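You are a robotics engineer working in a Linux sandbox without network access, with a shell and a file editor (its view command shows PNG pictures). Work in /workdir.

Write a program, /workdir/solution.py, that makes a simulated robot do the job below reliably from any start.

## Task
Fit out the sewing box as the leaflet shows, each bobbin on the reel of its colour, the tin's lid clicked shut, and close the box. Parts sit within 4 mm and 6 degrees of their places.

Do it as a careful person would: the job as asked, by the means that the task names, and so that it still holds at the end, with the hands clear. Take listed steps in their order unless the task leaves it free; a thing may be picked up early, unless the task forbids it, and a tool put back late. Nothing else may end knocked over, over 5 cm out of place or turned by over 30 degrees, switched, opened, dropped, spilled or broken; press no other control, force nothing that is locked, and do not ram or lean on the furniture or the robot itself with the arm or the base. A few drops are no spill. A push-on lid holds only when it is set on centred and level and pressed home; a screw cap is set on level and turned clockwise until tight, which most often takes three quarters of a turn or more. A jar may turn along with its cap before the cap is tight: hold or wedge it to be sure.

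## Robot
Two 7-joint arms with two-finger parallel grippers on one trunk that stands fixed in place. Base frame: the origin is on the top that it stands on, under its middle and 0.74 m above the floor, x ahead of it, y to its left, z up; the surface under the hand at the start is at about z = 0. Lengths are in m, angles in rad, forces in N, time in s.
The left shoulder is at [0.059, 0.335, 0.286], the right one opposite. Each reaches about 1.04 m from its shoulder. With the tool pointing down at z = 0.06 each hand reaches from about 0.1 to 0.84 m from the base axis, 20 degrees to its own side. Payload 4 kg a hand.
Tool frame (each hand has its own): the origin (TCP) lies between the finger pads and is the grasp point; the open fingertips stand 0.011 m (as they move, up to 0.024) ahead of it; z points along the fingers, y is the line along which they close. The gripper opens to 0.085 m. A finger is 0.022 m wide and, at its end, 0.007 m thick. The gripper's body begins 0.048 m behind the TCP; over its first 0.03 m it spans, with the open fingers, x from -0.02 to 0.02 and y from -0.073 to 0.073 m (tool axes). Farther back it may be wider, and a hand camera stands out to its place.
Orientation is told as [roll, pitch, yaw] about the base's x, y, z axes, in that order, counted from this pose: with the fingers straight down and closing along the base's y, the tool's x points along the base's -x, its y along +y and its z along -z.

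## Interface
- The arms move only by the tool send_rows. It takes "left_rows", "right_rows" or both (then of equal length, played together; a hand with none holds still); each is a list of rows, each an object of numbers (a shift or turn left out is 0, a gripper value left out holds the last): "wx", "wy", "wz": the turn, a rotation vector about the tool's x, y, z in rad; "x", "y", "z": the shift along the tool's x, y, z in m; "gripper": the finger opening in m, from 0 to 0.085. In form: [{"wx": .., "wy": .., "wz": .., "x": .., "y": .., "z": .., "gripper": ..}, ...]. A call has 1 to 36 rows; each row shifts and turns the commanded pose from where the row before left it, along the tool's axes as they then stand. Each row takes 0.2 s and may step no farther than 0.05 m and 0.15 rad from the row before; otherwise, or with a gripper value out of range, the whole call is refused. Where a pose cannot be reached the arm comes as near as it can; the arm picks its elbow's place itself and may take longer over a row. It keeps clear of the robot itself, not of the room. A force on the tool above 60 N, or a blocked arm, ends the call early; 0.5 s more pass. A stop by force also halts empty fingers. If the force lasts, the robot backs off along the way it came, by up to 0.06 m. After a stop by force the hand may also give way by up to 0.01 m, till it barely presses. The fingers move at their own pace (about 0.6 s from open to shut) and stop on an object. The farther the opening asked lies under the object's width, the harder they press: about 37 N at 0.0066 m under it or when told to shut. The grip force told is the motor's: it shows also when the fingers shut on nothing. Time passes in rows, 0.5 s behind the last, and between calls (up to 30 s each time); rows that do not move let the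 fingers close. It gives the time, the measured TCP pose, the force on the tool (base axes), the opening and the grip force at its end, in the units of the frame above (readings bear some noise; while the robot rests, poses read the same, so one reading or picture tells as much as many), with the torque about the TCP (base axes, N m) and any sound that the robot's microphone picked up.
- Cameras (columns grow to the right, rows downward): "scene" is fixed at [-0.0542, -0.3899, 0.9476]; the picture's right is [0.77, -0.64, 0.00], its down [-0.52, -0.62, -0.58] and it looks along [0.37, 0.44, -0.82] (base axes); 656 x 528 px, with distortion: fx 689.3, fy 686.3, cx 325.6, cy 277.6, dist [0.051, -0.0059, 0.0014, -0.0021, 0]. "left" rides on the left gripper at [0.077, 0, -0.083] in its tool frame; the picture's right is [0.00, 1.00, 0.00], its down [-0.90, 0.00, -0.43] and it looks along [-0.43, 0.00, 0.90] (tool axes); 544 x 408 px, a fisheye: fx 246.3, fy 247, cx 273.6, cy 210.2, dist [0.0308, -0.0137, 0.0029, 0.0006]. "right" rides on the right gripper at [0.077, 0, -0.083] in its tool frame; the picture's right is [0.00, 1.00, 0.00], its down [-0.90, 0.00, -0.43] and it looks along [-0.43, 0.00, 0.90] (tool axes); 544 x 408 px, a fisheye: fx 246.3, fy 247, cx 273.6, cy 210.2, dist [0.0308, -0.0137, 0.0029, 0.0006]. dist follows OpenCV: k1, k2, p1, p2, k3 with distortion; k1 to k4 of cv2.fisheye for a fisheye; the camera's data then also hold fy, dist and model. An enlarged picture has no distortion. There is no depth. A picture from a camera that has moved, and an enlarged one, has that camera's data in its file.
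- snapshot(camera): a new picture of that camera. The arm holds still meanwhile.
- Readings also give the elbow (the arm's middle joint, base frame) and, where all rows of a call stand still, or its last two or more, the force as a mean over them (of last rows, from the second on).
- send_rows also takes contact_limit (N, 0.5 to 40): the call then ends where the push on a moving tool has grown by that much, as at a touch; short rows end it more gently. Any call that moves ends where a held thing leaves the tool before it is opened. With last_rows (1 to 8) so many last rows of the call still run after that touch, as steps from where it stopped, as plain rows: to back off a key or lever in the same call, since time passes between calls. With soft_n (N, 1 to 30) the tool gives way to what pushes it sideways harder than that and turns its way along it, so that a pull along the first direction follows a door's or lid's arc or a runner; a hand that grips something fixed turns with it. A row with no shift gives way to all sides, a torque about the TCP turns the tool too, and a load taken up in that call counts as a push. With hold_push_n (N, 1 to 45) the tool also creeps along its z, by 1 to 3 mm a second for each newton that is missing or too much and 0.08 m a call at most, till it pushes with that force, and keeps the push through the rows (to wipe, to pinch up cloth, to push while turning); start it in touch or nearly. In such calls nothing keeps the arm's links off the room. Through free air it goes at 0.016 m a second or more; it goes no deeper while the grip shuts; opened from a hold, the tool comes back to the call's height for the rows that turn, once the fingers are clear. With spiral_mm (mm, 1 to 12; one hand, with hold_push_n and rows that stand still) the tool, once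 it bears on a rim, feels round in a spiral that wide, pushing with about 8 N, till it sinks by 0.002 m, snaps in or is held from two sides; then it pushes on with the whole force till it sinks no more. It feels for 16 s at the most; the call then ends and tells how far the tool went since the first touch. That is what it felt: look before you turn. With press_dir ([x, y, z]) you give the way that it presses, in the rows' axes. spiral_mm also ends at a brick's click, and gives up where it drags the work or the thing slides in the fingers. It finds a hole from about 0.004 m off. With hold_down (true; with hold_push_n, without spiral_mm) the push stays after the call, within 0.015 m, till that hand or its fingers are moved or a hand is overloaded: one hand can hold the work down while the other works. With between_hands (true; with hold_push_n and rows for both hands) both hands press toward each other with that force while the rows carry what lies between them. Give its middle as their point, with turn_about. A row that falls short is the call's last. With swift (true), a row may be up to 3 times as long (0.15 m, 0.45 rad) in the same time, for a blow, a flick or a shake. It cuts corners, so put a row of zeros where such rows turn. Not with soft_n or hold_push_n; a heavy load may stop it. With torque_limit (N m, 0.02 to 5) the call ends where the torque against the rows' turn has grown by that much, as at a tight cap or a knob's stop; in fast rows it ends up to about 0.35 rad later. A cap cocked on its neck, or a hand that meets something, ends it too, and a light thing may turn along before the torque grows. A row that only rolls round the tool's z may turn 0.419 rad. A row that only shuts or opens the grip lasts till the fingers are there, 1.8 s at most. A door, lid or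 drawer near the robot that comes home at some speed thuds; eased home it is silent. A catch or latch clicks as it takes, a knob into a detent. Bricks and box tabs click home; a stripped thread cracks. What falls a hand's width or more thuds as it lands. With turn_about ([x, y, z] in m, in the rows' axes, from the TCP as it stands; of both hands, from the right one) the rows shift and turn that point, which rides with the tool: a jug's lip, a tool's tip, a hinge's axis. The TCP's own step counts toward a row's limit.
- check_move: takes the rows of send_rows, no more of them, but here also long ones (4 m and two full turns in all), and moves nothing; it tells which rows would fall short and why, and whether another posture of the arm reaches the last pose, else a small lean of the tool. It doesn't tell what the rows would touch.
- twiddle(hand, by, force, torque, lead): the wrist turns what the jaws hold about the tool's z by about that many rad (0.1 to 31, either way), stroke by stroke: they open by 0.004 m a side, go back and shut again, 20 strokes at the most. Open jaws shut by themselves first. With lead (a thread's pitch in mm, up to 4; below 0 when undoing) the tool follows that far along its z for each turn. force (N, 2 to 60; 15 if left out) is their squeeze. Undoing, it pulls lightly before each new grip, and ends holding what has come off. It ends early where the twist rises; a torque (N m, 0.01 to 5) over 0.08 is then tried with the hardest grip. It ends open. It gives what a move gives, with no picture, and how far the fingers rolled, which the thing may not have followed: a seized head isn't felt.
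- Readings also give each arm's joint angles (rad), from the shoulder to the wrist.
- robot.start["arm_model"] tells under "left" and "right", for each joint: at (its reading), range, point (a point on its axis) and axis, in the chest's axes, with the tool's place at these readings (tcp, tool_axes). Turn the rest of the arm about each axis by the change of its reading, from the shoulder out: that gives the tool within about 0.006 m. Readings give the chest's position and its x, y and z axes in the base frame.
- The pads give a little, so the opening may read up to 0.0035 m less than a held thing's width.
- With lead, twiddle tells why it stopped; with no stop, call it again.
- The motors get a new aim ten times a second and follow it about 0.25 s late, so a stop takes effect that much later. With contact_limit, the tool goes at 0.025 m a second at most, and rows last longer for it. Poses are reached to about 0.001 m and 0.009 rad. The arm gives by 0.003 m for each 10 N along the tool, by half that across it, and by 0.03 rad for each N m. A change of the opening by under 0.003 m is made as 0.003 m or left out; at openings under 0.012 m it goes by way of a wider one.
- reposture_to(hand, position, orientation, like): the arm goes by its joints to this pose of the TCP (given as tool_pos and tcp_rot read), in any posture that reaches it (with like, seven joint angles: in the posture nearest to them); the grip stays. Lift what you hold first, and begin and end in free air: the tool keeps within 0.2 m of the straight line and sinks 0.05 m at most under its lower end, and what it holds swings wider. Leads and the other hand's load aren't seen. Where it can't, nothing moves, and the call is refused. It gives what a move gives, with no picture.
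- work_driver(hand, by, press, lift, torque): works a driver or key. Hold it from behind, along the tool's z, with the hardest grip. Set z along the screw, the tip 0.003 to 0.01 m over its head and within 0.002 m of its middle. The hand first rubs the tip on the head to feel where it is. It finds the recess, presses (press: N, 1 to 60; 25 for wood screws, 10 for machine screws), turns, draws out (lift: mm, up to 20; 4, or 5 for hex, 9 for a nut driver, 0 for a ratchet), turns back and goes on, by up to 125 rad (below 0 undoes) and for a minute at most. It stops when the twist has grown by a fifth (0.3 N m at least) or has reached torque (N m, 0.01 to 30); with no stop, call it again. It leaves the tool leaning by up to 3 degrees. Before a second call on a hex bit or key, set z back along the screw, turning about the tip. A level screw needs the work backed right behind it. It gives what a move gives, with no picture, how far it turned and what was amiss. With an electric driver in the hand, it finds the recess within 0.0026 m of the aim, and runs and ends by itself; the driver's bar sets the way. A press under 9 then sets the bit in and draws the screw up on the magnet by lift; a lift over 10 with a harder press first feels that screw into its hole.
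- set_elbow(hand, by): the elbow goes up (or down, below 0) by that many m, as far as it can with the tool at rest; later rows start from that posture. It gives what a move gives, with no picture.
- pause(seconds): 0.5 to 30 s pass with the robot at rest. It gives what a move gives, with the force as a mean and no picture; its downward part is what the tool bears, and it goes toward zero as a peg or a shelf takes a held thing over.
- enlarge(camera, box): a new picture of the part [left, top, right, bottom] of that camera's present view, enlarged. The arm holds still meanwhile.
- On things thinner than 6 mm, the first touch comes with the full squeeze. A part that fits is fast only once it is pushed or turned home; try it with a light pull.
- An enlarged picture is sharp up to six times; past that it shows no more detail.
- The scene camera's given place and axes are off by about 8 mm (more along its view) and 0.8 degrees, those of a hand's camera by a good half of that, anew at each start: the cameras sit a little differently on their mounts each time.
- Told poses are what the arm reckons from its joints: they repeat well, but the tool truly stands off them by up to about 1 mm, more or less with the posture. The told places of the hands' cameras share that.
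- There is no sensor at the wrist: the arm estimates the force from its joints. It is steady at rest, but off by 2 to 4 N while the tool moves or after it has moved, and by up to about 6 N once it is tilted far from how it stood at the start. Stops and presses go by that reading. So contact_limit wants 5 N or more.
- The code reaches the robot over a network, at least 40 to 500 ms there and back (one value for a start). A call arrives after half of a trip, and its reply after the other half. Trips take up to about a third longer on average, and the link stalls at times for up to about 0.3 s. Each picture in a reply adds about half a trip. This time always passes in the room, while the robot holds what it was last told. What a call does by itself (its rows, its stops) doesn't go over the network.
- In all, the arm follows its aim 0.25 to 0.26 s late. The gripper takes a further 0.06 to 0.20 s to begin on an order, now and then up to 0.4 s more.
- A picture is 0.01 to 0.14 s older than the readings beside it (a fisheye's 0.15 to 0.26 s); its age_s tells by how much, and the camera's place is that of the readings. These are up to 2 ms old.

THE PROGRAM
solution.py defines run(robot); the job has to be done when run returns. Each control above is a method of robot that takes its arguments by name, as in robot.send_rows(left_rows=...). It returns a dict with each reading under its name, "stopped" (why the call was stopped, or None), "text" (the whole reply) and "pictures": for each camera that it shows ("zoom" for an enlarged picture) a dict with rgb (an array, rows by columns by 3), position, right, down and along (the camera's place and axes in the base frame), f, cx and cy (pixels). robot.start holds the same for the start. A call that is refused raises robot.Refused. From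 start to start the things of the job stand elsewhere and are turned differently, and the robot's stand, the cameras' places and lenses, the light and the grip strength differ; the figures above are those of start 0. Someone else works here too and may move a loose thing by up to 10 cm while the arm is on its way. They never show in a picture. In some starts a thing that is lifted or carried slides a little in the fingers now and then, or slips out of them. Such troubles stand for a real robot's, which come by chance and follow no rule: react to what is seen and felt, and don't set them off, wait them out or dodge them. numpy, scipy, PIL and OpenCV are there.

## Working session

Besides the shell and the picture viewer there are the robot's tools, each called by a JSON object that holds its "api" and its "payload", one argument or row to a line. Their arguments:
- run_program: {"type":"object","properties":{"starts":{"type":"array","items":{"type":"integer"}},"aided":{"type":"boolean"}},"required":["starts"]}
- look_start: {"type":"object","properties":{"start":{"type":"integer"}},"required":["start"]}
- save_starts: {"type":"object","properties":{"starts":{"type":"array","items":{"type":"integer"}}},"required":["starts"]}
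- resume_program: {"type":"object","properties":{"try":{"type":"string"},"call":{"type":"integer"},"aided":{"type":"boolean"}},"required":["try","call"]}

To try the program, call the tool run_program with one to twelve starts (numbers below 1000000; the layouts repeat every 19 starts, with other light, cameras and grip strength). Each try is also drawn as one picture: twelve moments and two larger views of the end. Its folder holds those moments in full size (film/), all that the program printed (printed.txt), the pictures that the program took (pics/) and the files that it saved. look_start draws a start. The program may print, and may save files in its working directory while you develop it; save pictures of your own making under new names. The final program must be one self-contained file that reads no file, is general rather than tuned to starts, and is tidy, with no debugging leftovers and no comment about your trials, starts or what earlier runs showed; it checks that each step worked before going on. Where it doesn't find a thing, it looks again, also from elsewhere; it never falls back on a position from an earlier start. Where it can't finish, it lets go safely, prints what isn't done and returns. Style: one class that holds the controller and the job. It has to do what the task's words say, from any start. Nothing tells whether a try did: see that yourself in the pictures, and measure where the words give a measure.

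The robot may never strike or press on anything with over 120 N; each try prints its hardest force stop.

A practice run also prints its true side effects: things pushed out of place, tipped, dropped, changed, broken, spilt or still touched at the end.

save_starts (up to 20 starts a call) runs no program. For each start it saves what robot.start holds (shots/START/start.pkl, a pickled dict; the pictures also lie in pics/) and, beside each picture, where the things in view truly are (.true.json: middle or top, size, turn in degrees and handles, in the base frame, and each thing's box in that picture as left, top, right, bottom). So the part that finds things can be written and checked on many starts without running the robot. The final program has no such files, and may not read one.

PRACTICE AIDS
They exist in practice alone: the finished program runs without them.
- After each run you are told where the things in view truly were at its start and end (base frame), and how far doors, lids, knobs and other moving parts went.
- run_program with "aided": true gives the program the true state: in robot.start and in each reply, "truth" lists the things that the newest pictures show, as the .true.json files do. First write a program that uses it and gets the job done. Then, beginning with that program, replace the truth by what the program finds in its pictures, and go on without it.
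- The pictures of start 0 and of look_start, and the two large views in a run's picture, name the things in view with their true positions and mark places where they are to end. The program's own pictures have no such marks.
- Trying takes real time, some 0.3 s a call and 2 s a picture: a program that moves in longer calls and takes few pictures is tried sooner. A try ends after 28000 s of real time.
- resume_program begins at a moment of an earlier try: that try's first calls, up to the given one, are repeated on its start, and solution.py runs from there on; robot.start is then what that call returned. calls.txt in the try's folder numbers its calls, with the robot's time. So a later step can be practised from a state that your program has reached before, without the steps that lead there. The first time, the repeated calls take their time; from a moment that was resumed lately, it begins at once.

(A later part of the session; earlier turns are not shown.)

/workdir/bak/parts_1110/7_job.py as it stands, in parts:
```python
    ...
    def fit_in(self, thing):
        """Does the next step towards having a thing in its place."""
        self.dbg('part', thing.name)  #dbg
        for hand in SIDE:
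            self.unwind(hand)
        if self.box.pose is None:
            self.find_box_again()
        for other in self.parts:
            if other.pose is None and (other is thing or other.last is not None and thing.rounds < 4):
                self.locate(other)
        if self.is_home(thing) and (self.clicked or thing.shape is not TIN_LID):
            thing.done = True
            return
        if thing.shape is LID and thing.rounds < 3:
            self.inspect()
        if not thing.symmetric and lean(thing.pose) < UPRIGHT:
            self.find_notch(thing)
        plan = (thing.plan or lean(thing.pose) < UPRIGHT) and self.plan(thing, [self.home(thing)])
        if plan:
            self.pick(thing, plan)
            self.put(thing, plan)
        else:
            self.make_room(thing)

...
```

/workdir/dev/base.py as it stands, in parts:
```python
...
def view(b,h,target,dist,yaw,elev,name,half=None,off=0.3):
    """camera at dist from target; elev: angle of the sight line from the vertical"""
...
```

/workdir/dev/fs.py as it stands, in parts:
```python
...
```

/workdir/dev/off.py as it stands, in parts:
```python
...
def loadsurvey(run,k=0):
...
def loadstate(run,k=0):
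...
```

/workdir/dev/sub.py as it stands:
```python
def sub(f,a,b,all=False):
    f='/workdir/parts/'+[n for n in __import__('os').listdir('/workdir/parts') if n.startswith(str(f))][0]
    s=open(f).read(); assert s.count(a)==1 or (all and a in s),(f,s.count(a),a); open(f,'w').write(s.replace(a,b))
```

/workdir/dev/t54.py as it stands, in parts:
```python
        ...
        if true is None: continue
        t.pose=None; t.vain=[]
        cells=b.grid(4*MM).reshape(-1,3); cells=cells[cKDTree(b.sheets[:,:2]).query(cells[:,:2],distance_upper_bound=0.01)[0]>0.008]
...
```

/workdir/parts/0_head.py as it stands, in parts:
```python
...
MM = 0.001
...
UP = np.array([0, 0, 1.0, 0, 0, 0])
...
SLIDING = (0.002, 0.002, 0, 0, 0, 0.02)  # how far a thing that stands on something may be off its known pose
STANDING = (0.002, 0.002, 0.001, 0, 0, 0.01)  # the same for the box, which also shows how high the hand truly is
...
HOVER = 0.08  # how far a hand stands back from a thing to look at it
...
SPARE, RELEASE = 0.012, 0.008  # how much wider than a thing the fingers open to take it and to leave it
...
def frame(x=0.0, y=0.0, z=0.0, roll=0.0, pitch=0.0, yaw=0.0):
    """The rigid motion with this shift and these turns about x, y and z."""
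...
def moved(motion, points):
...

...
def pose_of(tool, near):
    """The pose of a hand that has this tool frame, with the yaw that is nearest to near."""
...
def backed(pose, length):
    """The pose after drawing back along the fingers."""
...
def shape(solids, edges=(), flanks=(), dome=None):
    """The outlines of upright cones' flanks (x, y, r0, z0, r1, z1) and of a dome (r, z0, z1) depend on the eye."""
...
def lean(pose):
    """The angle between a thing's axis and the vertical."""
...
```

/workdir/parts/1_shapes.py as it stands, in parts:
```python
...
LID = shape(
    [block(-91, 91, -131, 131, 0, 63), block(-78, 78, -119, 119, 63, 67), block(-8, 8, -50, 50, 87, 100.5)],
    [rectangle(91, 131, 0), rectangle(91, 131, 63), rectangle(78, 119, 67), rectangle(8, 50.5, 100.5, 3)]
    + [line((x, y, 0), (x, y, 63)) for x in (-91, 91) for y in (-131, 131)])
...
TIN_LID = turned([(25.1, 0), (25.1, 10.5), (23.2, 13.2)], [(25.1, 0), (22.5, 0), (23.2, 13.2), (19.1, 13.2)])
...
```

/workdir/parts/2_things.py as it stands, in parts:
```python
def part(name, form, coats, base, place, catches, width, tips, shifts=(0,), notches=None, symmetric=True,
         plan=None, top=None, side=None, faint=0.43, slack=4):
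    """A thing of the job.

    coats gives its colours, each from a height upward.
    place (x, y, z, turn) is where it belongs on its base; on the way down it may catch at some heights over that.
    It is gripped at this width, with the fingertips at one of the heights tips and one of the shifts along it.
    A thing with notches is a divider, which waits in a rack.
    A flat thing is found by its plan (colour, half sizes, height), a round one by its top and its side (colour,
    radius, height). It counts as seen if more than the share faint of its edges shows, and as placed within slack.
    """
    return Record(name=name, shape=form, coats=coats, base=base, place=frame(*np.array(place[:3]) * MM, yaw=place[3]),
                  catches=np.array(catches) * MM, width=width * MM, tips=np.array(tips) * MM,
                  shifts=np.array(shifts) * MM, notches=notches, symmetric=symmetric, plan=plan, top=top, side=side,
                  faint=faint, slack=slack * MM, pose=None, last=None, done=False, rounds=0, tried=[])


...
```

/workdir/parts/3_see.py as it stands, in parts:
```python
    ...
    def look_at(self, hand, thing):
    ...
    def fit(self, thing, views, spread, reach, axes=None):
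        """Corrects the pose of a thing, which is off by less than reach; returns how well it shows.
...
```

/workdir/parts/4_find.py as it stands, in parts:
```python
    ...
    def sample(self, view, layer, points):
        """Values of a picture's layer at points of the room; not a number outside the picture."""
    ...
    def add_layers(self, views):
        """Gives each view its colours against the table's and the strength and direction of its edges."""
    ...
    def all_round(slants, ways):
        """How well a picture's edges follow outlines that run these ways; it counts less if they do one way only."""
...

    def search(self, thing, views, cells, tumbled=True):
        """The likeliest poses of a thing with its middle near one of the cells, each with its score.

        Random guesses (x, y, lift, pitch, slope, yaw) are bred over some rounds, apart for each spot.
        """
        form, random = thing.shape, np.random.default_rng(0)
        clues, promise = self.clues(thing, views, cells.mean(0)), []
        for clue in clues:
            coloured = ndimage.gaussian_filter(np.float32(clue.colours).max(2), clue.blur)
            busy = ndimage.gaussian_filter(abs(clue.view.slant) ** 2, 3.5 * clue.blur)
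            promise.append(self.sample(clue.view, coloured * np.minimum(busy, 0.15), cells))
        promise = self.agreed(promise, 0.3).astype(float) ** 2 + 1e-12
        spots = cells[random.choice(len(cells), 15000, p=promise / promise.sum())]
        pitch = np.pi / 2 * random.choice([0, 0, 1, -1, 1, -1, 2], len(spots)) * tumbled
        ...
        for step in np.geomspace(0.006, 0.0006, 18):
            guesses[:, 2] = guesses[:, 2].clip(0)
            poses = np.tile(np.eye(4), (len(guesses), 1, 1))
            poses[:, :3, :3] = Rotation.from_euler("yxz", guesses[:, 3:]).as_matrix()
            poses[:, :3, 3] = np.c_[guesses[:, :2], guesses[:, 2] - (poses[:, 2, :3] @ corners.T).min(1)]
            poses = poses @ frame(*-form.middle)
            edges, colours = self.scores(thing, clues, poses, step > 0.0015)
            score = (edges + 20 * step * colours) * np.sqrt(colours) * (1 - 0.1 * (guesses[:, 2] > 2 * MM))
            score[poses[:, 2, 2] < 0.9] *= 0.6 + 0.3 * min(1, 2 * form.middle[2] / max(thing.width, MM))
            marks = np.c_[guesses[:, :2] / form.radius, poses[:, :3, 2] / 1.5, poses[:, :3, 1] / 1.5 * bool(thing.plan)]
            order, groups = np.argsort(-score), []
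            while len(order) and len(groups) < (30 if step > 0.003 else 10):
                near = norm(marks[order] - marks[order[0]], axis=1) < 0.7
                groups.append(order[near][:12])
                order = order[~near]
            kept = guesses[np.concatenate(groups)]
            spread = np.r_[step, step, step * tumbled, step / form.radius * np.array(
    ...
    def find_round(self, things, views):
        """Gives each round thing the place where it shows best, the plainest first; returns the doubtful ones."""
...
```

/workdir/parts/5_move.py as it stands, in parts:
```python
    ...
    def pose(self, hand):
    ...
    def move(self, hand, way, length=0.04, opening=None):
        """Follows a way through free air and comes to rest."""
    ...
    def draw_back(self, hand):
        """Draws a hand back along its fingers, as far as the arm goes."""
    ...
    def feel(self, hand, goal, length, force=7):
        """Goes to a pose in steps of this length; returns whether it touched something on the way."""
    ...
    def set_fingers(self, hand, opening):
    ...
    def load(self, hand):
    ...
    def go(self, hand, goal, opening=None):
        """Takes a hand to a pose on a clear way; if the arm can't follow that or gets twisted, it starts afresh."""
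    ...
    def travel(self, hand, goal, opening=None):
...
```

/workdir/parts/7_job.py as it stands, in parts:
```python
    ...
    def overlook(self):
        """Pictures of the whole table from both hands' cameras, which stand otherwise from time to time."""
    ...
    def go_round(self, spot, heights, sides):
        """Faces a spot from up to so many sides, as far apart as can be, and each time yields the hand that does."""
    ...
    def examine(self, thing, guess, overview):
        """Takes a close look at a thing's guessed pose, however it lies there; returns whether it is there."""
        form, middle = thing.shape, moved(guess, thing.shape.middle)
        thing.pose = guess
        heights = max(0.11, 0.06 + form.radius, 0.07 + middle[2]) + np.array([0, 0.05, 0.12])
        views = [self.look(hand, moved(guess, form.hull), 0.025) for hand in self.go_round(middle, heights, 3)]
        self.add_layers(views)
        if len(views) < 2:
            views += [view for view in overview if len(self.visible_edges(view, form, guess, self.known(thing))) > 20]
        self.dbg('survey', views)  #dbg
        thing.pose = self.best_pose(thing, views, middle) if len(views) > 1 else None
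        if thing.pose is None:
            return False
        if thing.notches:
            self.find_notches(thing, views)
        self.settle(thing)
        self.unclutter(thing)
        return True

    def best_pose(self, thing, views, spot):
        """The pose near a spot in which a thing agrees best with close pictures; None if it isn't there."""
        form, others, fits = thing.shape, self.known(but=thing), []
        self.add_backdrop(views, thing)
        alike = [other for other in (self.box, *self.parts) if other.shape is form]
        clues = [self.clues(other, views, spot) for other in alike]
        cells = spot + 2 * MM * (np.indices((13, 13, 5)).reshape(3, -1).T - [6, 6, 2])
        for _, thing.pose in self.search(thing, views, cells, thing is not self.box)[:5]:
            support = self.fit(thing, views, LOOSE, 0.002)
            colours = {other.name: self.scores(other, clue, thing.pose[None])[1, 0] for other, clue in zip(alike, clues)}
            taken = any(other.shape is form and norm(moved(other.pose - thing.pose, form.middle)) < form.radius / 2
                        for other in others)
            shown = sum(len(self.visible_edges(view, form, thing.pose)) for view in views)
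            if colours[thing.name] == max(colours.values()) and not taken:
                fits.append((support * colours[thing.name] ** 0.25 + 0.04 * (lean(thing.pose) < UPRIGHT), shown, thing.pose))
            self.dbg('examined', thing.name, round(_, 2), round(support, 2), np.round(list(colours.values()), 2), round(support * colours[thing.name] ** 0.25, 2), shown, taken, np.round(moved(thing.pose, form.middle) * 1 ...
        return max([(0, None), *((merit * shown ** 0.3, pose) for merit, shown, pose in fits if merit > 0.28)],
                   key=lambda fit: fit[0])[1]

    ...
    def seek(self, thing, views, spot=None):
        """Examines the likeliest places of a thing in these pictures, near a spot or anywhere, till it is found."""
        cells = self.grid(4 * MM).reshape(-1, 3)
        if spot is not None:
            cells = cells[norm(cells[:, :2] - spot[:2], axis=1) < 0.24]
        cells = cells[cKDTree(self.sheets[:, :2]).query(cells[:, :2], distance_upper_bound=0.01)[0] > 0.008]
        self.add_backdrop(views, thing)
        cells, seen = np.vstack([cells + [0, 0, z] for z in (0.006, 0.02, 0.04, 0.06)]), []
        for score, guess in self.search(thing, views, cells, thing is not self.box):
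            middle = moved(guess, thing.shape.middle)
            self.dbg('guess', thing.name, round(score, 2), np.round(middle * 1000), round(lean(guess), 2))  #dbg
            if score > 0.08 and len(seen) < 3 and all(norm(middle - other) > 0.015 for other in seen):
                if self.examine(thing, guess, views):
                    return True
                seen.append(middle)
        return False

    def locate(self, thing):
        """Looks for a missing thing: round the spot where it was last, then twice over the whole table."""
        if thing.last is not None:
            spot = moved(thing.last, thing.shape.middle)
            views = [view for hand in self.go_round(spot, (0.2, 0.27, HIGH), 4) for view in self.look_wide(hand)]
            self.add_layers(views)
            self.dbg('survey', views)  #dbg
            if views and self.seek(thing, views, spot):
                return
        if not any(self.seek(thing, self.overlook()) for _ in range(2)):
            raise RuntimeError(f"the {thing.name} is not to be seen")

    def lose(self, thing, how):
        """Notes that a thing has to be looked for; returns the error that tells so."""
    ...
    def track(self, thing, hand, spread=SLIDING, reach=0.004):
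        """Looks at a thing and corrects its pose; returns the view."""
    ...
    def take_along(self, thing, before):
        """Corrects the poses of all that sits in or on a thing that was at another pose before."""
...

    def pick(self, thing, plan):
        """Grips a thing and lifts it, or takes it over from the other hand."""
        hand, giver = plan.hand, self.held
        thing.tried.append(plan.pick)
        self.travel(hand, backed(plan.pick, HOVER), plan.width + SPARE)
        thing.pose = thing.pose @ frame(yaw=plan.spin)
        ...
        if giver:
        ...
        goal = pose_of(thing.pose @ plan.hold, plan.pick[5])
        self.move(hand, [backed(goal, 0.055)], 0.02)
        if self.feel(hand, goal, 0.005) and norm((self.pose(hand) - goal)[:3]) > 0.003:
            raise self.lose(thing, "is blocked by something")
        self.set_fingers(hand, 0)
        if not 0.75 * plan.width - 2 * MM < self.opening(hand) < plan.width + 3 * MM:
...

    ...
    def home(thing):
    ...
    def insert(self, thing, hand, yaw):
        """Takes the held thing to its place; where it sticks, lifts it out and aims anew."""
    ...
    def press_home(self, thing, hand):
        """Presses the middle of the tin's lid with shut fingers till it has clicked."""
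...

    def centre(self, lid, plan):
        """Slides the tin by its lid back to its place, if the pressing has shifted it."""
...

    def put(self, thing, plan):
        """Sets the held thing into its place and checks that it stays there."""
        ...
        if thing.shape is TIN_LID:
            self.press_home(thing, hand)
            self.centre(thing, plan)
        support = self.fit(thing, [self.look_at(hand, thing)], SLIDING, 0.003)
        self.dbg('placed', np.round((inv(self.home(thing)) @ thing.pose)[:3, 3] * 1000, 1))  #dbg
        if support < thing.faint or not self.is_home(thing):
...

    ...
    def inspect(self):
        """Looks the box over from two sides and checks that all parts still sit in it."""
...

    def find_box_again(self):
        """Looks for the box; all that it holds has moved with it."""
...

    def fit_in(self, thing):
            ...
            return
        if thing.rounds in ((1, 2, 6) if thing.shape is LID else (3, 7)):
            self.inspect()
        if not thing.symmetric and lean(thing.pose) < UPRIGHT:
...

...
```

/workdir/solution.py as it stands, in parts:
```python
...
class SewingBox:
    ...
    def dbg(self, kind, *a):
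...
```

```bash
cd /workdir && cat > /tmp/e.py <<'EOF'
import sys; sys.path.insert(0,'dev')
from sub import sub
sub(2,"done=False, rounds=0, tried=[])","done=False, rounds=0, tried=[], absent=[])")
sub(4,'''            score[poses[:, 2, 2] < 0.9] *=''','''            for spot in thing.absent:
                score[norm(guesses[:, :2] - spot[:2], axis=1) < 0.02] = 0
            score[poses[:, 2, 2] < 0.9] *=''')
sub(7,'''        if thing.pose is None:
            return False
        if thing.notches:''','''        if thing.pose is None:
            thing.absent.append(middle)
            return False
        if thing.notches:''')
sub(7,'''        cells, seen = np.vstack([cells + [0, 0, z] for z in (0.006, 0.02, 0.04, 0.06)]), []
        for score, guess in self.search(thing, views, cells, thing is not self.box):
            middle = moved(guess, thing.shape.middle)
            self.dbg('guess', thing.name, round(score, 2), np.round(middle * 1000), round(lean(guess), 2))  #dbg
            if score > 0.08 and len(seen) < 3 and all(norm(middle - other) > 0.015 for other in seen):
                if self.examine(thing, guess, views):
                    return True
                seen.append(middle)
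        return False
''','''        cells = np.vstack([cells + [0, 0, z] for z in (0.006, 0.02, 0.04, 0.06)])
        for _ in range(3 if spot is not None else 5):
            score, guess = self.search(thing, views, cells)[0]
            self.dbg('guess', thing.name, round(score, 2), np.round(moved(guess, thing.shape.middle) * 1000), round(lean(guess), 2))  #dbg
            if score < 0.06:
                break
            if self.examine(thing, guess, views):
                return True
        return False
''')
sub(7,"self.search(thing, views, cells, thing is not self.box)[:5]","self.search(thing, views, cells)[:5]")
sub(4,"def search(self, thing, views, cells, tumbled=True):","def search(self, thing, views, cells):")
sub(4,"form, random = thing.shape, np.random.default_rng(0)","form, random, tumbled = thing.shape, np.random.default_rng(0), thing is not self.box")
sub(7,'''        if thing.last is not None:
            spot = moved(thing.last''','''        thing.absent = []
        if thing.last is not None:
            spot = moved(thing.last''')
sub(7,'''        if not any(self.seek(thing, self.overlook()) for _ in range(2)):
            raise''','''        if not any(self.seek(thing, self.overlook()) for _ in range(2)):
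            thing.rounds += 4
            raise''')
EOF
python3 /tmp/e.py; sed -i 's/t.vain=\[\]/t.absent=[]/' dev/t54.py
cat > dev/t55.py <<'EOF'
import sys; sys.path.insert(0,'dev')
from off import *
for run in sys.argv[1:]:
    b=loadstate(run,0); V=loadsurvey(run,0); b.add_layers(V); R=[t for t in b.parts if t.top]; true={t.name:t.pose for t in R}
    if true['thimble'] is None: true['thimble']=frame(0.166,-0.062)
    for t in R: t.pose=None
    S={}; b.dbg=lambda k,*a: k=='round' and S.update({a[0]:a[1:3]})
    D=b.find_round(R,V); out=[]
    for t in R:
        ok=t.pose is not None and true[t.name] is not None and norm((t.pose-true[t.name])[:2,3])<0.008
        d=any(t is x for x in D)
        if d or not ok: out.append(f"{'' if ok else 'WRONG:'}{'' if d else 'SURE:'}{t.name.replace(' bobbin','B')}"+str(np.round(S.get(t.name,(0,0)),2)))
    print(run,*out,flush=True)
EOF
(python3 dev/t55.py 024_start44 024_start37 024_start38 024_start41 024_start40 021_start23 020_start1 020_start9 020_start15 > /tmp/o1.txt &); python3 dev/t55.py 021_start24 021_start26 021_start27 021_start29 021_start30 021_start31 020_start16 020_start17 017_start13 017_start14 >/tmp/o2.txt; sleep 3; cat /tmp/o1.txt /tmp/o2.txt
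```

```text
Still running in the background as job /tmp/bash_jobs.1000/7900091d071d (pid 21388).
```

```bash
cat /tmp/o1.txt /tmp/o2.txt
```

```text
024_start44 redB[0.28 0.16] yellowB[0.24 0.12] greenB[0.26 0.16] blueB[0.36 0.31] needle case[0.55 0.34] WRONG:thimble[0.24 0.17]
024_start37 yellowB[0.13 0.06] blueB[0.39 0.26] needle case[0.58 0.37] thimble[0.16 0.12]
024_start38 yellowB[0.26 0.12] purpleB[0.47 0.31] thimble[0.21 0.11]
024_start41 redB[0.29 0.09] yellowB[0.21 0.12] thimble[0.2  0.15]
024_start40 blueB[0.43 0.33] thimble[0.29 0.17]
021_start23 WRONG:thimble[0.2  0.09]
020_start1 WRONG:purpleB[0.6  0.41] needle case[0.56 0.37] thimble[0.22 0.1 ]
020_start9 purpleB[0.47 0.31] thimble[0.22 0.11]
020_start15 thimble[0.27 0.17]
021_start24
021_start26 redB[0.26 0.07] purpleB[0.6  0.39] thimble[0.17 0.1 ]
021_start27 yellowB[0.27 0.08] blueB[0.39 0.27] needle case[0.61 0.37] thimble[0.23 0.1 ]
021_start29 yellowB[0.28 0.1 ] greenB[0.3  0.15] thimble[0.15 0.11]
021_start30 needle case[0.52 0.37]
021_start31 purpleB[0.65 0.39] thimble[0.22 0.11]
020_start16 redB[0.24 0.07] blueB[0.38 0.27] needle case[0.55 0.41] thimble[0.25 0.13]
020_start17 thimble[0.23 0.11]
017_start13 yellowB[0.27 0.1 ] thimble[0.22 0.14]
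017_start14 needle case[0.56 0.37] thimble[0.21 0.12]
```

```bash
cd /workdir && python3 - <<'EOF'
import sys; sys.path.insert(0,'dev')
from sub import sub
sub(4,'''            support[seen] = self.all_round(self.sample(view, view.slant, spots[:, :len(edges)]), along)
''','''            support[seen] = -(self.sample(view, view.slant, spots[:, :len(edges)])
                              * along ** 2 / (abs(along) ** 2 + 1e-12)).real.mean(1)
''')
EOF
for r in 38 41; do awk '/=== pincushion/{f=1} /=== button tin/{f=0} f' runs/024_start$r/log.txt | grep -v "check left ok\|check right ok\|routes\|sweep\|^   \[" | tail -12 | cut -c1-150;  grep -E "cushion \[.*\] \[[0-9.]+ +[0-9.]+ *\]" runs/024_start$r/log.txt; done; ls shots/0/pics; python3 -c "
import json;t=json.load(open('/workdir/shots/0/pics/000_scene.true.json'));print(type(t), [k for k in t] if isinstance(t,dict) else [ (o['name'],[k for k in o if k not in('name','centre')]) for o in t][:3])"
```

```text
  fit#104 pincushion [1.3 2.1 0.  0.  0.  0. ] [0.58] at [434.  356.7   0. ] 15.0
  fit#105 pincushion [ 0.2 -0.5  0.   0.   0.   0. ] [0.29] at [434.5 356.    0. ] 15.0
  fit#106 pincushion [-0.5  0.1  1.1 -0.1  4.2  0. ] [0.22] at [246.1 266.3 102. ] -89.58
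  grip 0.22 0.34 [-3.5  3.6 -4.6] [ 0.145  0.145 -0.   ]
  fit#107 box [-0.4  0.8  0.4  0.   0.  -0.9] [0.79] at [283.9 186.2   1. ] -89.92
  lower 38 [ 0.2  0.5 -0.6 -2.   0.  -4. ]
  lower 0 [-0.7  1.  -0.4 -2.   0.   3. ]
  fit#108 pincushion [-0.9  0.1  1.4 -0.7  5.3  0. ] [0.3] at [246.1 268.5   7.3] -89.73
  grip 0.3 0.41 [-0.5  0.8 -3.5] [-0.036 -0.035 -0.   ]
  rise -0.3 [-0.7  1.1]
  fit#109 pincushion [ 0.1  0.4  0.   0.   0.  -0. ] [0.53] at [247.3 267.6   9.3] -89.92
  placed [0.1 0.4 0. ]
  fit#143 pincushion [-1.7  2.   0.   0.   0.  -0. ] [0.57 0.58] at [246.  268.4   8.6] -90.02
  fit#135 pincushion [3.5 0.3 0.  0.  0.  0. ] [0.57] at [454.4 264.    0. ] 0.0
  fit#136 pincushion [-0.6  0.6  0.   0.   0.   0. ] [0.27] at [453.6 264.9   0. ] 0.0
  fit#137 pincushion [ 0.3 -0.4 -0.3 -0.4  5.5  0. ] [0.24] at [250.7 269.1 104.3] -90.07
  grip 0.24 0.38 [-2.6  3.7 -0.7] [0.154 0.09  0.   ]
  fit#138 box [-0.4 -0.2  0.4  0.   0.  -0.5] [0.78] at [285.7 187.5   0.2] -90.21
  lower 38 [ 0.6 -0.4 -0.7 -3.   5.   1.3]
  lower 0 [ 0.3  1.   2.2 -3.   5.   0.3]
  fit#139 pincushion [-0.3 -0.  -0.4  0.3 12.7  0. ] [0.25] at [249.7 269.6  11. ] -90.15
  grip 0.25 0.35 [ 0.1  0.5 25.5] [-0.014 -0.008 -0.   ]
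  rise 2.3 [0.5 0.9]
  fit#140 pincushion [-0.3  0.3  0.   0.   0.  -0. ] [0.53] at [249.  268.9   8.5] -90.21
  placed [-0.3  0.3  0. ]
  fit#174 pincushion [-2.1  2.6  0.   0.   0.  -0. ] [0.55 0.58] at [247.4 271.1   7.5] -90.24
000_left.json
000_left.png
000_left.true.json
000_right.json
000_right.png
000_right.true.json
000_scene.json
000_scene.png
000_scene.true.json
<class 'dict'> ['time_s', 'things']
```

```bash
cd /workdir && python3 dev/fs.py 024_start38 340 104 105 108 109 143 143b ../024_start41/f140 2>/dev/null || python3 dev/fs.py 024_start38 340 104 105 106 108 109 143 143b
```

```text
(no output)
```

View /tmp/a.png

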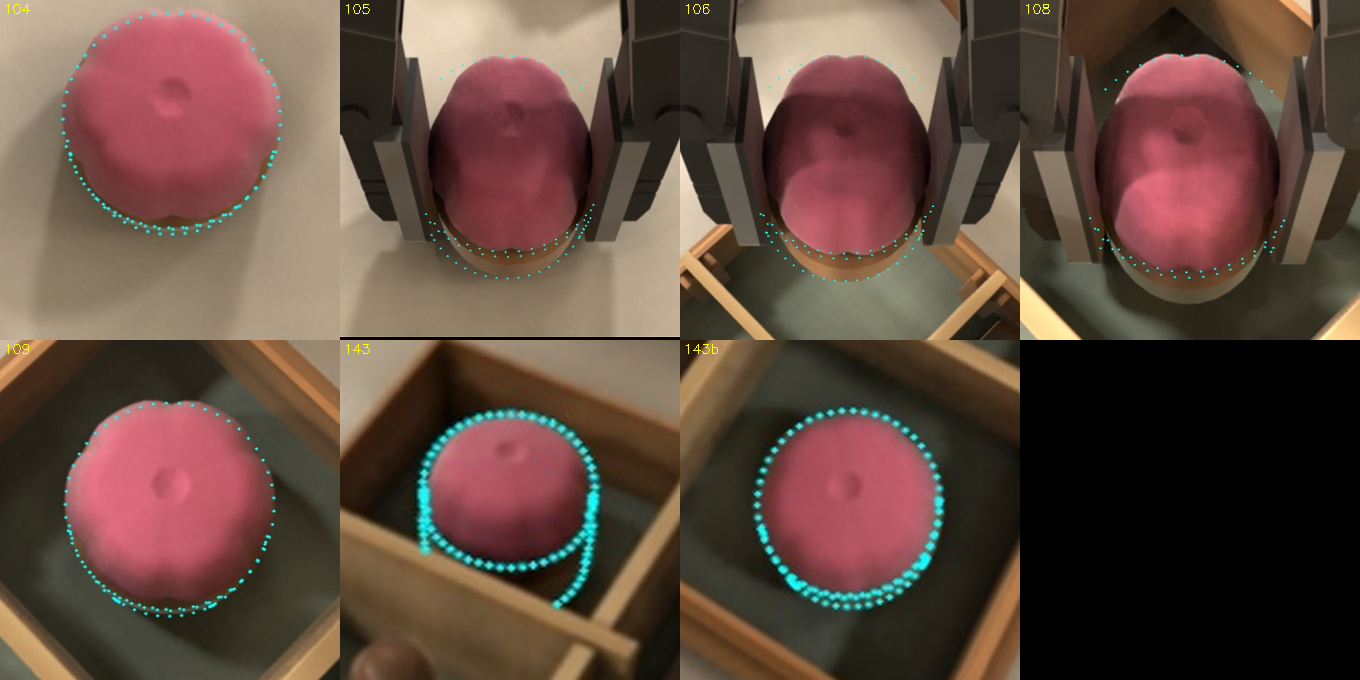

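```bash
cd /workdir && cat > /tmp/e.py <<'EOF'
import sys,re; sys.path.insert(0,'dev')
from sub import sub
s=open('parts/7_job.py').read()
a=s.index('    def centre(self, lid, plan):'); b=s.index('    def put(self, thing, plan):')
open('parts/7_job.py','w').write(s[:a]+s[b:])
sub(7,'''            self.centre(thing, plan)
''','')
sub(7,'''    def find_box_again(self):''','''    def centre(self, thing, handle):
        """Measures from two sides how far a thing that stands free in the box is off, and slides it back by a handle."""
        for _ in range(3):
            offsets = []
            for hand in self.go_round(thing.pose[:3, 3], (0.13, 0.16), 2):
                self.track(self.box, hand, STANDING)
                self.track(thing, hand, reach=0.005)
                offsets.append((thing.pose - self.home(thing))[:2, 3])
            offset = np.r_[np.mean(offsets, 0) if offsets else (0, 0), 0, 0, 0, 0]
            before, thing.pose = thing.pose, frame(*offset) @ self.home(thing)
            self.take_along(thing, before)
            self.dbg('centre', thing.name, np.round(np.array(offsets) * 1000, 1).tolist())  #dbg
            plan = norm(offset) > 1.8 * MM and self.plan(handle, [handle.pose])
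            if not plan:
                return
            self.travel(plan.hand, backed(plan.pick, HOVER), plan.width + SPARE)
            self.track(self.box, plan.hand, STANDING)
            goal = pose_of(handle.pose @ frame(yaw=plan.spin) @ plan.hold, plan.pick[5])
            self.move(plan.hand, [backed(goal, 0.055)], 0.02)
            self.feel(plan.hand, goal, 0.005)
            self.set_fingers(plan.hand, 0)
            self.move(plan.hand, [goal + 2 * MM * UP, goal - offset + 2 * MM * UP, goal - offset], MM)
            self.set_fingers(plan.hand, plan.width + RELEASE)
            self.draw_back(plan.hand)

    def find_box_again(self):''')
sub(7,'''        if thing.rounds in ((1, 2, 6) if thing.shape is LID else (3, 7)):
            self.inspect()''','''        if thing.shape is LID and thing.rounds < 3:
            cushion, tin, tin_lid = self.parts[-4:-1]
            self.centre(cushion, cushion)
            self.centre(tin, tin_lid)
        if thing.rounds in ((1, 2, 6) if thing.shape is LID else (3, 7)):
            self.inspect()''')
sub(7,'''            self.press_home(thing, hand)
''','''            self.press_home(thing, hand)
            self.track(thing.base, hand, reach=0.005)
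            thing.pose = self.home(thing)
''')
EOF
python3 /tmp/e.py; python3 res.py 024_start41 "box lid"; grep -B8 -A3 "fell short" runs/024_start37/log.txt | cut -c1-250 | head -30; grep -h -B6 "isn't between" runs/024_start44/log.txt | cut -c1-170
```

```text
1882 lines
024_start41 call 743 box lid
   [1084.5] r 2  [ 0.2378  0.1198  0.131   0.002   0.002  -4.1662] F [0.8, -0.4, -1.0] w 0.06 J [ 1.3  0.6  0.2 -0.2]  head pan, tilt: [0.468, 1.087]
  fit#124 box [-0.1 -0.2 -0.3  0.   0.   0. ] [0.69] at [271.6 201.7   0.4] -88.78
  fit#125 button tin [ 2.4 -0.7  0.   0.   0.  -0. ] [0.54] at [241.2 122.1   8.7] -88.78
  centre [-4.6 -2.1]
   [1086.4] r 4  [ 0.2414  0.1226  0.0795  0.003   0.002  -4.1662] F [-1.2, 0.3, -0.3] w 0.06 J [ 1.3  0.7  0.2 -0.2]  head pan, tilt: [0.468, 1.087]
   [1088.7] r 10 {'contac': 7} [ 0.2413  0.123   0.0637 -0.004   0.     -4.1662] F [1.0, 1.3, -0.7] w 0.0571 J [ 1.3  0.7  0.2 -0.2] STOP row 8 (right hand): touch head pan, tilt: [0.468, 1.087]
   [1090.3] r 2  [ 0.2405  0.1231  0.0669 -0.005  -0.004  -4.1662] F [1.3, 0.8, 3.2] w 0.0 J [ 1.3  0.7  0.2 -0.2]  head pan, tilt: [0.468, 1.087]
   [1095.1] r 21  [ 0.24    0.1232  0.0666 -0.012  -0.003  -4.1712] F [3.6, -1.0, 25.7] w 0.0 J [ 1.3  0.7  0.2 -0.2]  head pan, tilt: [0.468, 1.087]
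  TROUBLE the right arm fell short of its goal 
   [1097.3] r 2  [ 0.2401  0.1228  0.0674 -0.012  -0.002  -4.1712] F [2.4, 0.1, 0.2] w 0.008 J [ 1.3  0.7  0.2 -0.2]  head pan, tilt: [0.468, 1.087]
   [1099.3] r 7  [ 0.2364  0.1199  0.1316  0.      0.     -4.1692] F [1.0, 1.2, -2.1] w 0.008 J [ 1.3  0.6  0.2 -0.2]  head pan, tilt: [0.468, 1.087]
   [1101.5] r 8  [ 0.2364  0.1192  0.3803 -0.001   0.     -4.1712] F [-0.2, -1.9, -1.2] w 0.008 J [ 1.3  0.4  0.3 -0.1]  head pan, tilt: [0.468, 1.087]
  check left ok
   [659.5] l 11  [ 0.4388  0.222   0.1317 -0.      0.002   1.045 ] F [0.3, 1.1, -0.9] w 0.038 J [ 0.4  0.4  0.1 -0.1]  
  fit#37 yellow reel [ 0.4 -0.2  0.   0.   0.   0. ] [0.75] at [439.7 222.9   0. ] -75.0
   [661.0] l 3  [ 0.4399  0.2228  0.1068 -0.      0.002   1.045 ] F [0.8, 0.3, -0.1] w 0.038 J [ 0.4  0.5  0.1 -0.1]  
   [664.2] l 13 {'contac': 7} [ 0.4399  0.2227  0.0512 -0.      0.002   1.045 ] F [-0.9, -0.2, -1.5] w 0.038 J [ 0.3  0.6  0.1 -0.1]  
   [666.0] l 2  [ 0.4399  0.2227  0.0513 -0.      0.002   1.045 ] F [-0.9, -0.1, -1.5] w 0.0 J [ 0.3  0.6  0.1 -0.1]  
  TROUBLE the yellow reel isn't between the fingers 
```

```bash
cd /workdir && awk '/=== button tin/{f=1} /=== box lid/{f=0} f' runs/024_start37/log.txt | grep -v "check left ok\|check right ok\|routes\|sweep" | sed 's/head pan.*//' | cut -c1-140 | grep -v "^   \[.*\] [lr] [0-9]*  \[" | head -50; grep -E "(tin|tin lid) \[.*\] \[[0-9.]+ +[0-9.]+ *\]" runs/024_start37/log.txt;  python3 dev/fs.py 024_start37 340 117 121 122 123 125
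```

```text
=== button tin t=1012.1 real=1487
  plan button tin right [ 0.46  -0.168  0.03   0.     0.    -2.094] [ 0.237  0.12   0.038  0.     0.    -2.338] 2.4
  fit#112 button tin [-1.3  0.6  0.   0.   0.   0. ] [0.62] at [ 458.3 -167.6    0. ] -75.0
   [1021.6] r 13 {'contac': 7} [ 0.4576 -0.168   0.0306  0.002   0.     -2.093 ] F [1.1, 1.3, -0.5] w 0.0588 J [ 0.2  0.7 -0.3  0.3]  
  fit#113 button tin [ 0.1 -0.5  0.   0.   0.  -0. ] [0.46] at [ 458.1 -167.9   -0. ] -75.0
  fit#114 button tin [ 0.3  0.2 -0.5  1.6 10.4  0. ] [0.59] at [237.5 121.1 104.3] -89.27
  grip 0.59 0.64 [0.4 0.3 0.5] [ 0.008 -0.006  0.   ]
  fit#115 box [ 0.6  1.2 -0.6  0.   0.   5.3] [0.6] at [272.7 203.   -0.8] -88.68
   [1033.9] r 7 {'contac': 9} [ 0.2384  0.1221  0.0765  0.     -0.004  -2.335 ] F [0.9, -1.6, 2.3] w 0.0467 J [ 1.   0.7 -0.3  0.2]  
  lower 38 [ 1.   0.8  0.1 -2.  -4.  -3.2]
   [1043.1] r 27 {'contac': 9} [ 0.2377  0.1222  0.0391  0.002   0.003  -2.334 ] F [-1.1, -0.5, 3.6] w 0.0467 J [ 1.   0.8 -0.2  0.3]  
  lower 0 [ 0.3  0.9  0.7  0.   3.  -2.2]
  fit#116 button tin [ 1.   0.1 -1.   0.7  8.   0. ] [0.58] at [239.  122.9   9.2] -88.81
  grip 0.58 0.63 [0.8 0.8 1. ] [ 0.006 -0.005  0.   ]
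  rise 0.8 [0.3 0.9]
  fit#117 button tin [ 1.   1.5  0.   0.   0.  -0. ] [0.63] at [238.9 122.7   7.5] -88.68
  placed [1.1 1.5 0. ]
=== tin lid t=1046.9 real=1519
  plan tin lid right [ 0.46  -0.013  0.023  0.     0.    -3.927] [ 0.239  0.123  0.053  0.     0.    -4.166] 1.31
  fit#118 tin lid [-0.3  0.8  0.   0.   0.   0. ] [0.42] at [459.8 -12.4   0. ] -75.0
   [1055.6] r 12 {'contac': 7} [ 0.4598 -0.0124  0.0227  0.     -0.002  -3.9232] F [-0.4, 0.0, 0.0] w 0.0624 J [ 0.7  0.8  0.1 -0.1]  
  fit#119 tin lid [ 0.6 -0.2  0.   0.   0.   0. ] [0.47] at [460.5 -12.6   0. ] -75.0
  fit#120 tin lid [-0.5 -0.2  1.  -2.  -7.   0. ] [0.6] at [238.4 123.9 104.3] -88.81
  grip 0.6 0.65 [-0.2  0.6 -1. ] [ 0.005  0.005 -0.   ]
  fit#121 box [-1.1 -1.1  1.5  0.   0.  -1.7] [0.68] at [271.7 201.9   0.6] -88.78
  fit#122 button tin [1.2 1.3 0.  0.  0.  0. ] [0.58] at [238.9 123.    8.9] -88.78
   [1068.9] r 15 {'contac': 12} [ 0.2395  0.1241  0.0538 -0.007   0.002  -4.1642] F [1.5, -2.3, 4.8] w 0.0508 J [ 1.3  0.7  0.2 -0.2]  
  fit#123 tin lid [-0.8  0.   0.5 -3.9 -9.1  0. ] [0.59] at [239.6 124.5  30.3] -88.69
  grip 0.59 0.64 [-0.5  0.7 -0.5] [ 0.006  0.008 -0.   ]
  rise -0.3 [1.3 0.8]
   [1079.7] r 12 {'contac': 7} [ 0.2389  0.1235  0.068   0.002   0.002  -4.1642] F [1.6, 0.9, 1.9] w 0.0 J [ 1.3  0.7  0.2 -0.2] STOP row 12
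   [1080.9] r 3 {'hold_p': 32} [ 0.2389  0.1234  0.0662 -0.007  -0.003  -4.1662] F [1.4, -3.1, 27.3] w 0.0 J [ 1.3  0.7  0.2 -0.2]  
  fit#124 box [-0.1 -0.2 -0.3  0.   0.   0. ] [0.69] at [271.6 201.7   0.4] -88.78
  fit#125 button tin [ 2.4 -0.7  0.   0.   0.  -0. ] [0.54] at [241.2 122.1   8.7] -88.78
  centre [-4.6 -2.1]
   [1088.7] r 10 {'contac': 7} [ 0.2413  0.123   0.0637 -0.004   0.     -4.1662] F [1.0, 1.3, -0.7] w 0.0571 J [ 1.3  0.7  0.2 -0.2] STOP ro
  TROUBLE the right arm fell short of its goal 
   [1114.8] r reposture  [ 0.42   -0.2796  0.3803  0.003   0.002  -0.805 ] F [0.3, 1.3, -1.4] w 0.008 J [ 0.1  0.1 -0.1  0. ]  
=== tin lid t=1114.8 real=1586
  fit#145 button tin [-1.6  0.7  0.   0.   0.  -0. ] [0.86 0.67] at [240.1 123.    8. ] -88.96
  fit#146 tin lid [-1.4  0.4  0.   0.   0.  -0. ] [0.6 0.6] at [240.3 122.6  30.3] -88.96
  fit#168 button tin [-1.3  1.9  0.   0.   0.   0. ] [0.75 0.63] at [239.3 123.1   8.1] -88.93
  fit#169 tin lid [-0.7  1.   0.   0.   0.   0. ] [0.6  0.56] at [240.  122.2  30.4] -88.93
```

View /tmp/a.png

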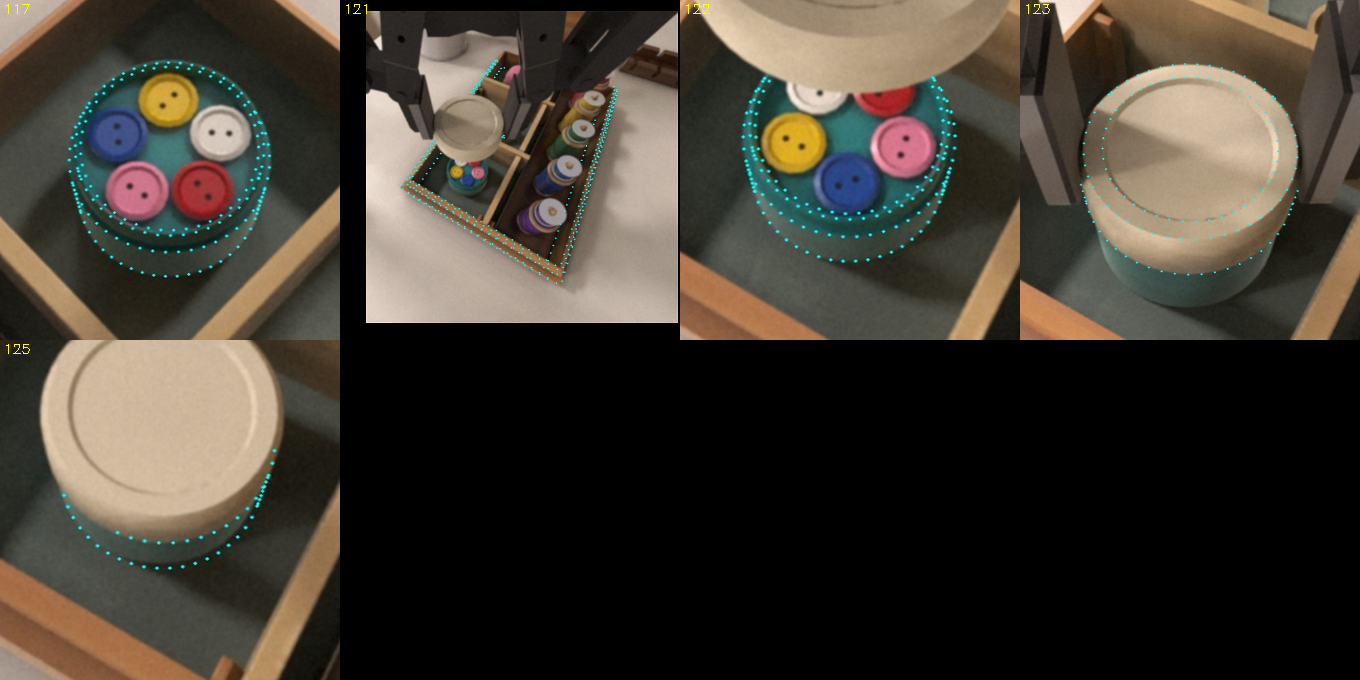

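```bash
cd /workdir && cat > /tmp/e.py <<'EOF'
import sys,re; sys.path.insert(0,'dev')
from sub import sub
s=open('parts/7_job.py').read()
a=s.index('    def centre(self, thing, handle):'); b=s.index('    def find_box_again(self):')
open('parts/7_job.py','w').write(s[:a]+'''    def centre(self, thing, handle):
        """Measures from two sides how far a thing that stands free in the box is off, and slides it back.

        The handle is the thing itself or its lid.
        """
        for _ in range(4):
            offsets, local = [], thing.place if handle is thing else thing.place @ handle.place
            for hand in self.go_round(thing.pose[:3, 3], (0.13, 0.16), 2):
                self.track(self.box, hand, STANDING)
                self.track(handle, hand, reach=0.005)
                offsets.append((handle.pose - self.box.pose @ local)[:2, 3])
            offset = np.r_[np.mean(offsets, 0) if offsets else (0, 0), 0, 0, 0, 0]
            thing.pose, handle.pose = (frame(*offset) @ self.box.pose @ place for place in (thing.place, local))
            self.dbg('centre', thing.name, np.round(np.array(offsets) * 1000, 1).tolist())  #dbg
            plan = norm(offset) > 1.8 * MM and self.plan(handle, [handle.pose])
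            if not plan:
                return
            self.slide(handle, plan, -offset)

    def slide(self, thing, plan, shift):
        """Grips a thing in the box, shifts it by a few millimetres and lets go."""
        hand = plan.hand
        self.travel(hand, backed(plan.pick, HOVER), plan.width + SPARE)
        self.track(self.box, hand, STANDING)
        goal = pose_of(thing.pose @ frame(yaw=plan.spin) @ plan.hold, plan.pick[5])
        if self.reach_for(hand, goal):
            self.set_fingers(hand, 0)
            self.move(hand, [goal + 2 * MM * UP, goal + shift + 2 * MM * UP, goal + shift], MM)
            self.set_fingers(hand, plan.width + RELEASE)
            thing.pose = frame(*shift) @ thing.pose
        self.draw_back(hand)

'''+s[b:])
sub(7,'''        self.move(hand, [backed(goal, 0.055)], 0.02)
        if self.feel(hand, goal, 0.005) and norm((self.pose(hand) - goal)[:3]) > 0.003:
            raise self.lose(thing, "is blocked by something")
''','''        if not self.reach_for(hand, goal):
            raise self.lose(thing, "is blocked by something")
''')
sub(7,'''    def pick(self, thing, plan):''','''    def reach_for(self, hand, goal):
        """Brings the open fingers gently round a thing; returns whether they got there."""
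        self.move(hand, [backed(goal, 0.055)], 0.02)
        return not self.feel(hand, goal, 0.005) or norm((self.pose(hand) - goal)[:3]) < 0.003

    def pick(self, thing, plan):''')
sub(7,'''            self.track(thing.base, hand, reach=0.005)
            thing.pose = self.home(thing)
        support = self.fit(thing, [self.look_at(hand, thing)], SLIDING, 0.003)
''','''        support = self.fit(thing, [self.look_at(hand, thing)], SLIDING, 0.004)
        if thing.shape is TIN_LID and support > thing.faint:
            thing.base.pose = thing.pose @ inv(thing.place)
''')
EOF
python3 /tmp/e.py; python3 res.py 024_start37 | tail -5; python3 res.py 024_start37 "box lid"
```

```text
18 1012.1 button tin 585
19 1046.9 tin lid 606
20 1114.8 box lid 642
21 1155.0 box lid 664
22 1264.2 end 721
1893 lines
024_start37 call 642 box lid
```

```bash
cd /workdir; head -c 600 solution.py; wc -l solution.py; ls runs | tail -5
```

```text
"""Fits out the sewing box as its leaflet shows and closes it.

The hand cameras are calibrated on the box, every part is found by fitting its
known outline to pictures, and each is carried to its place and checked there.
Tables are in millimetres; all else is in metres and radians.
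"""
from copy import copy
from itertools import combinations, islice, product
from types import SimpleNamespace as Record

import cv2
import numpy as np
from numpy.linalg import inv, norm
from scipy import ndimage
from scipy.spatial import ConvexHull, cKDTree
from scipy.spatial.transform import Rotation

MM = 0.0011893 solution.py
024_start38
024_start40
024_start41
024_start42
024_start44
```

{"api": "resume_program", "payload": {
  "try": "024_start37",
  "call": 642
}}

```text
start 37: the program ran to its end; ended at 1347 s after 130 calls; force stops 0; side effects: none; picture: runs/025_start37/film.png
truly, at the start (base frame, m): sewing box middle [0.271, 0.202, 0.018], turned -89.0 degrees; long divider middle [0.442, 0.455, 0.026], turned -88.0 degrees; short divider middle [0.408, 0.454, 0.026], turned -88.0 degrees; short divider middle [0.374, 0.453, 0.026], turned -88.0 degrees; peg rail middle [0.352, -0.069, 0.034], turned -92.0 degrees; cotton reel middle [0.431, 0.059, 0.022], turned -123.0 degrees; full bobbin middle [0.413, -0.224, 0.006], turned 1.0 degrees; cotton reel middle [0.203, -0.162, 0.022], turned -55.0 degrees; full bobbin middle [0.03, -0.089, 0.006], turned -162.0 degrees; cotton reel middle [0.251, -0.002, 0.022], turned -49.0 degrees; full bobbin middle [0.207, -0.067, 0.006], turned 28.0 degrees; cotton reel middle [0.161, -0.032, 0.022], turned 5.0 degrees; full bobbin middle [0.611, -0.13, 0.006], turned -180.0 degrees; cotton reel middle [0.278, -0.233, 0.022], turned 52.0 degrees; full bobbin middle [0.077, 0.071, 0.006], turned -56.0 degrees; felt pincushion middle [0.447, 0.231, 0.018], turned -31.0 degrees
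truly, at the end (base frame, m): sewing box middle [0.271, 0.201, 0.018], turned -89.0 degrees; long divider middle [0.279, 0.202, 0.028], turned -89.0 degrees; short divider middle [0.24, 0.241, 0.028], turned 1.0 degrees; short divider middle [0.242, 0.161, 0.028], turned 1.0 degrees; peg rail middle [0.32, 0.202, 0.042], turned -89.0 degrees; cotton reel middle [0.319, 0.291, 0.038], turned -108.0 degrees; full bobbin middle [0.319, 0.292, 0.066], turned 107.0 degrees; cotton reel middle [0.32, 0.246, 0.038], turned -84.0 degrees; cotton reel middle [0.32, 0.201, 0.038], turned -19.0 degrees; full bobbin middle [0.32, 0.202, 0.066], turned 28.0 degrees; cotton reel middle [0.321, 0.156, 0.038], turned 51.0 degrees; full bobbin middle [0.321, 0.157, 0.066], turned -142.0 degrees; cotton reel middle [0.321, 0.111, 0.038], turned 37.0 degrees; full bobbin middle [0.321, 0.112, 0.066], turned -100.0 degrees; felt pincushion middle [0.233, 0.282, 0.026], turned -75.0 degrees; steel thimble middle [0.215, 0.2, 0.019], turned -21.0 degrees
At 1206 s: the box lid has slipped out of the fingers
The job is done.
```

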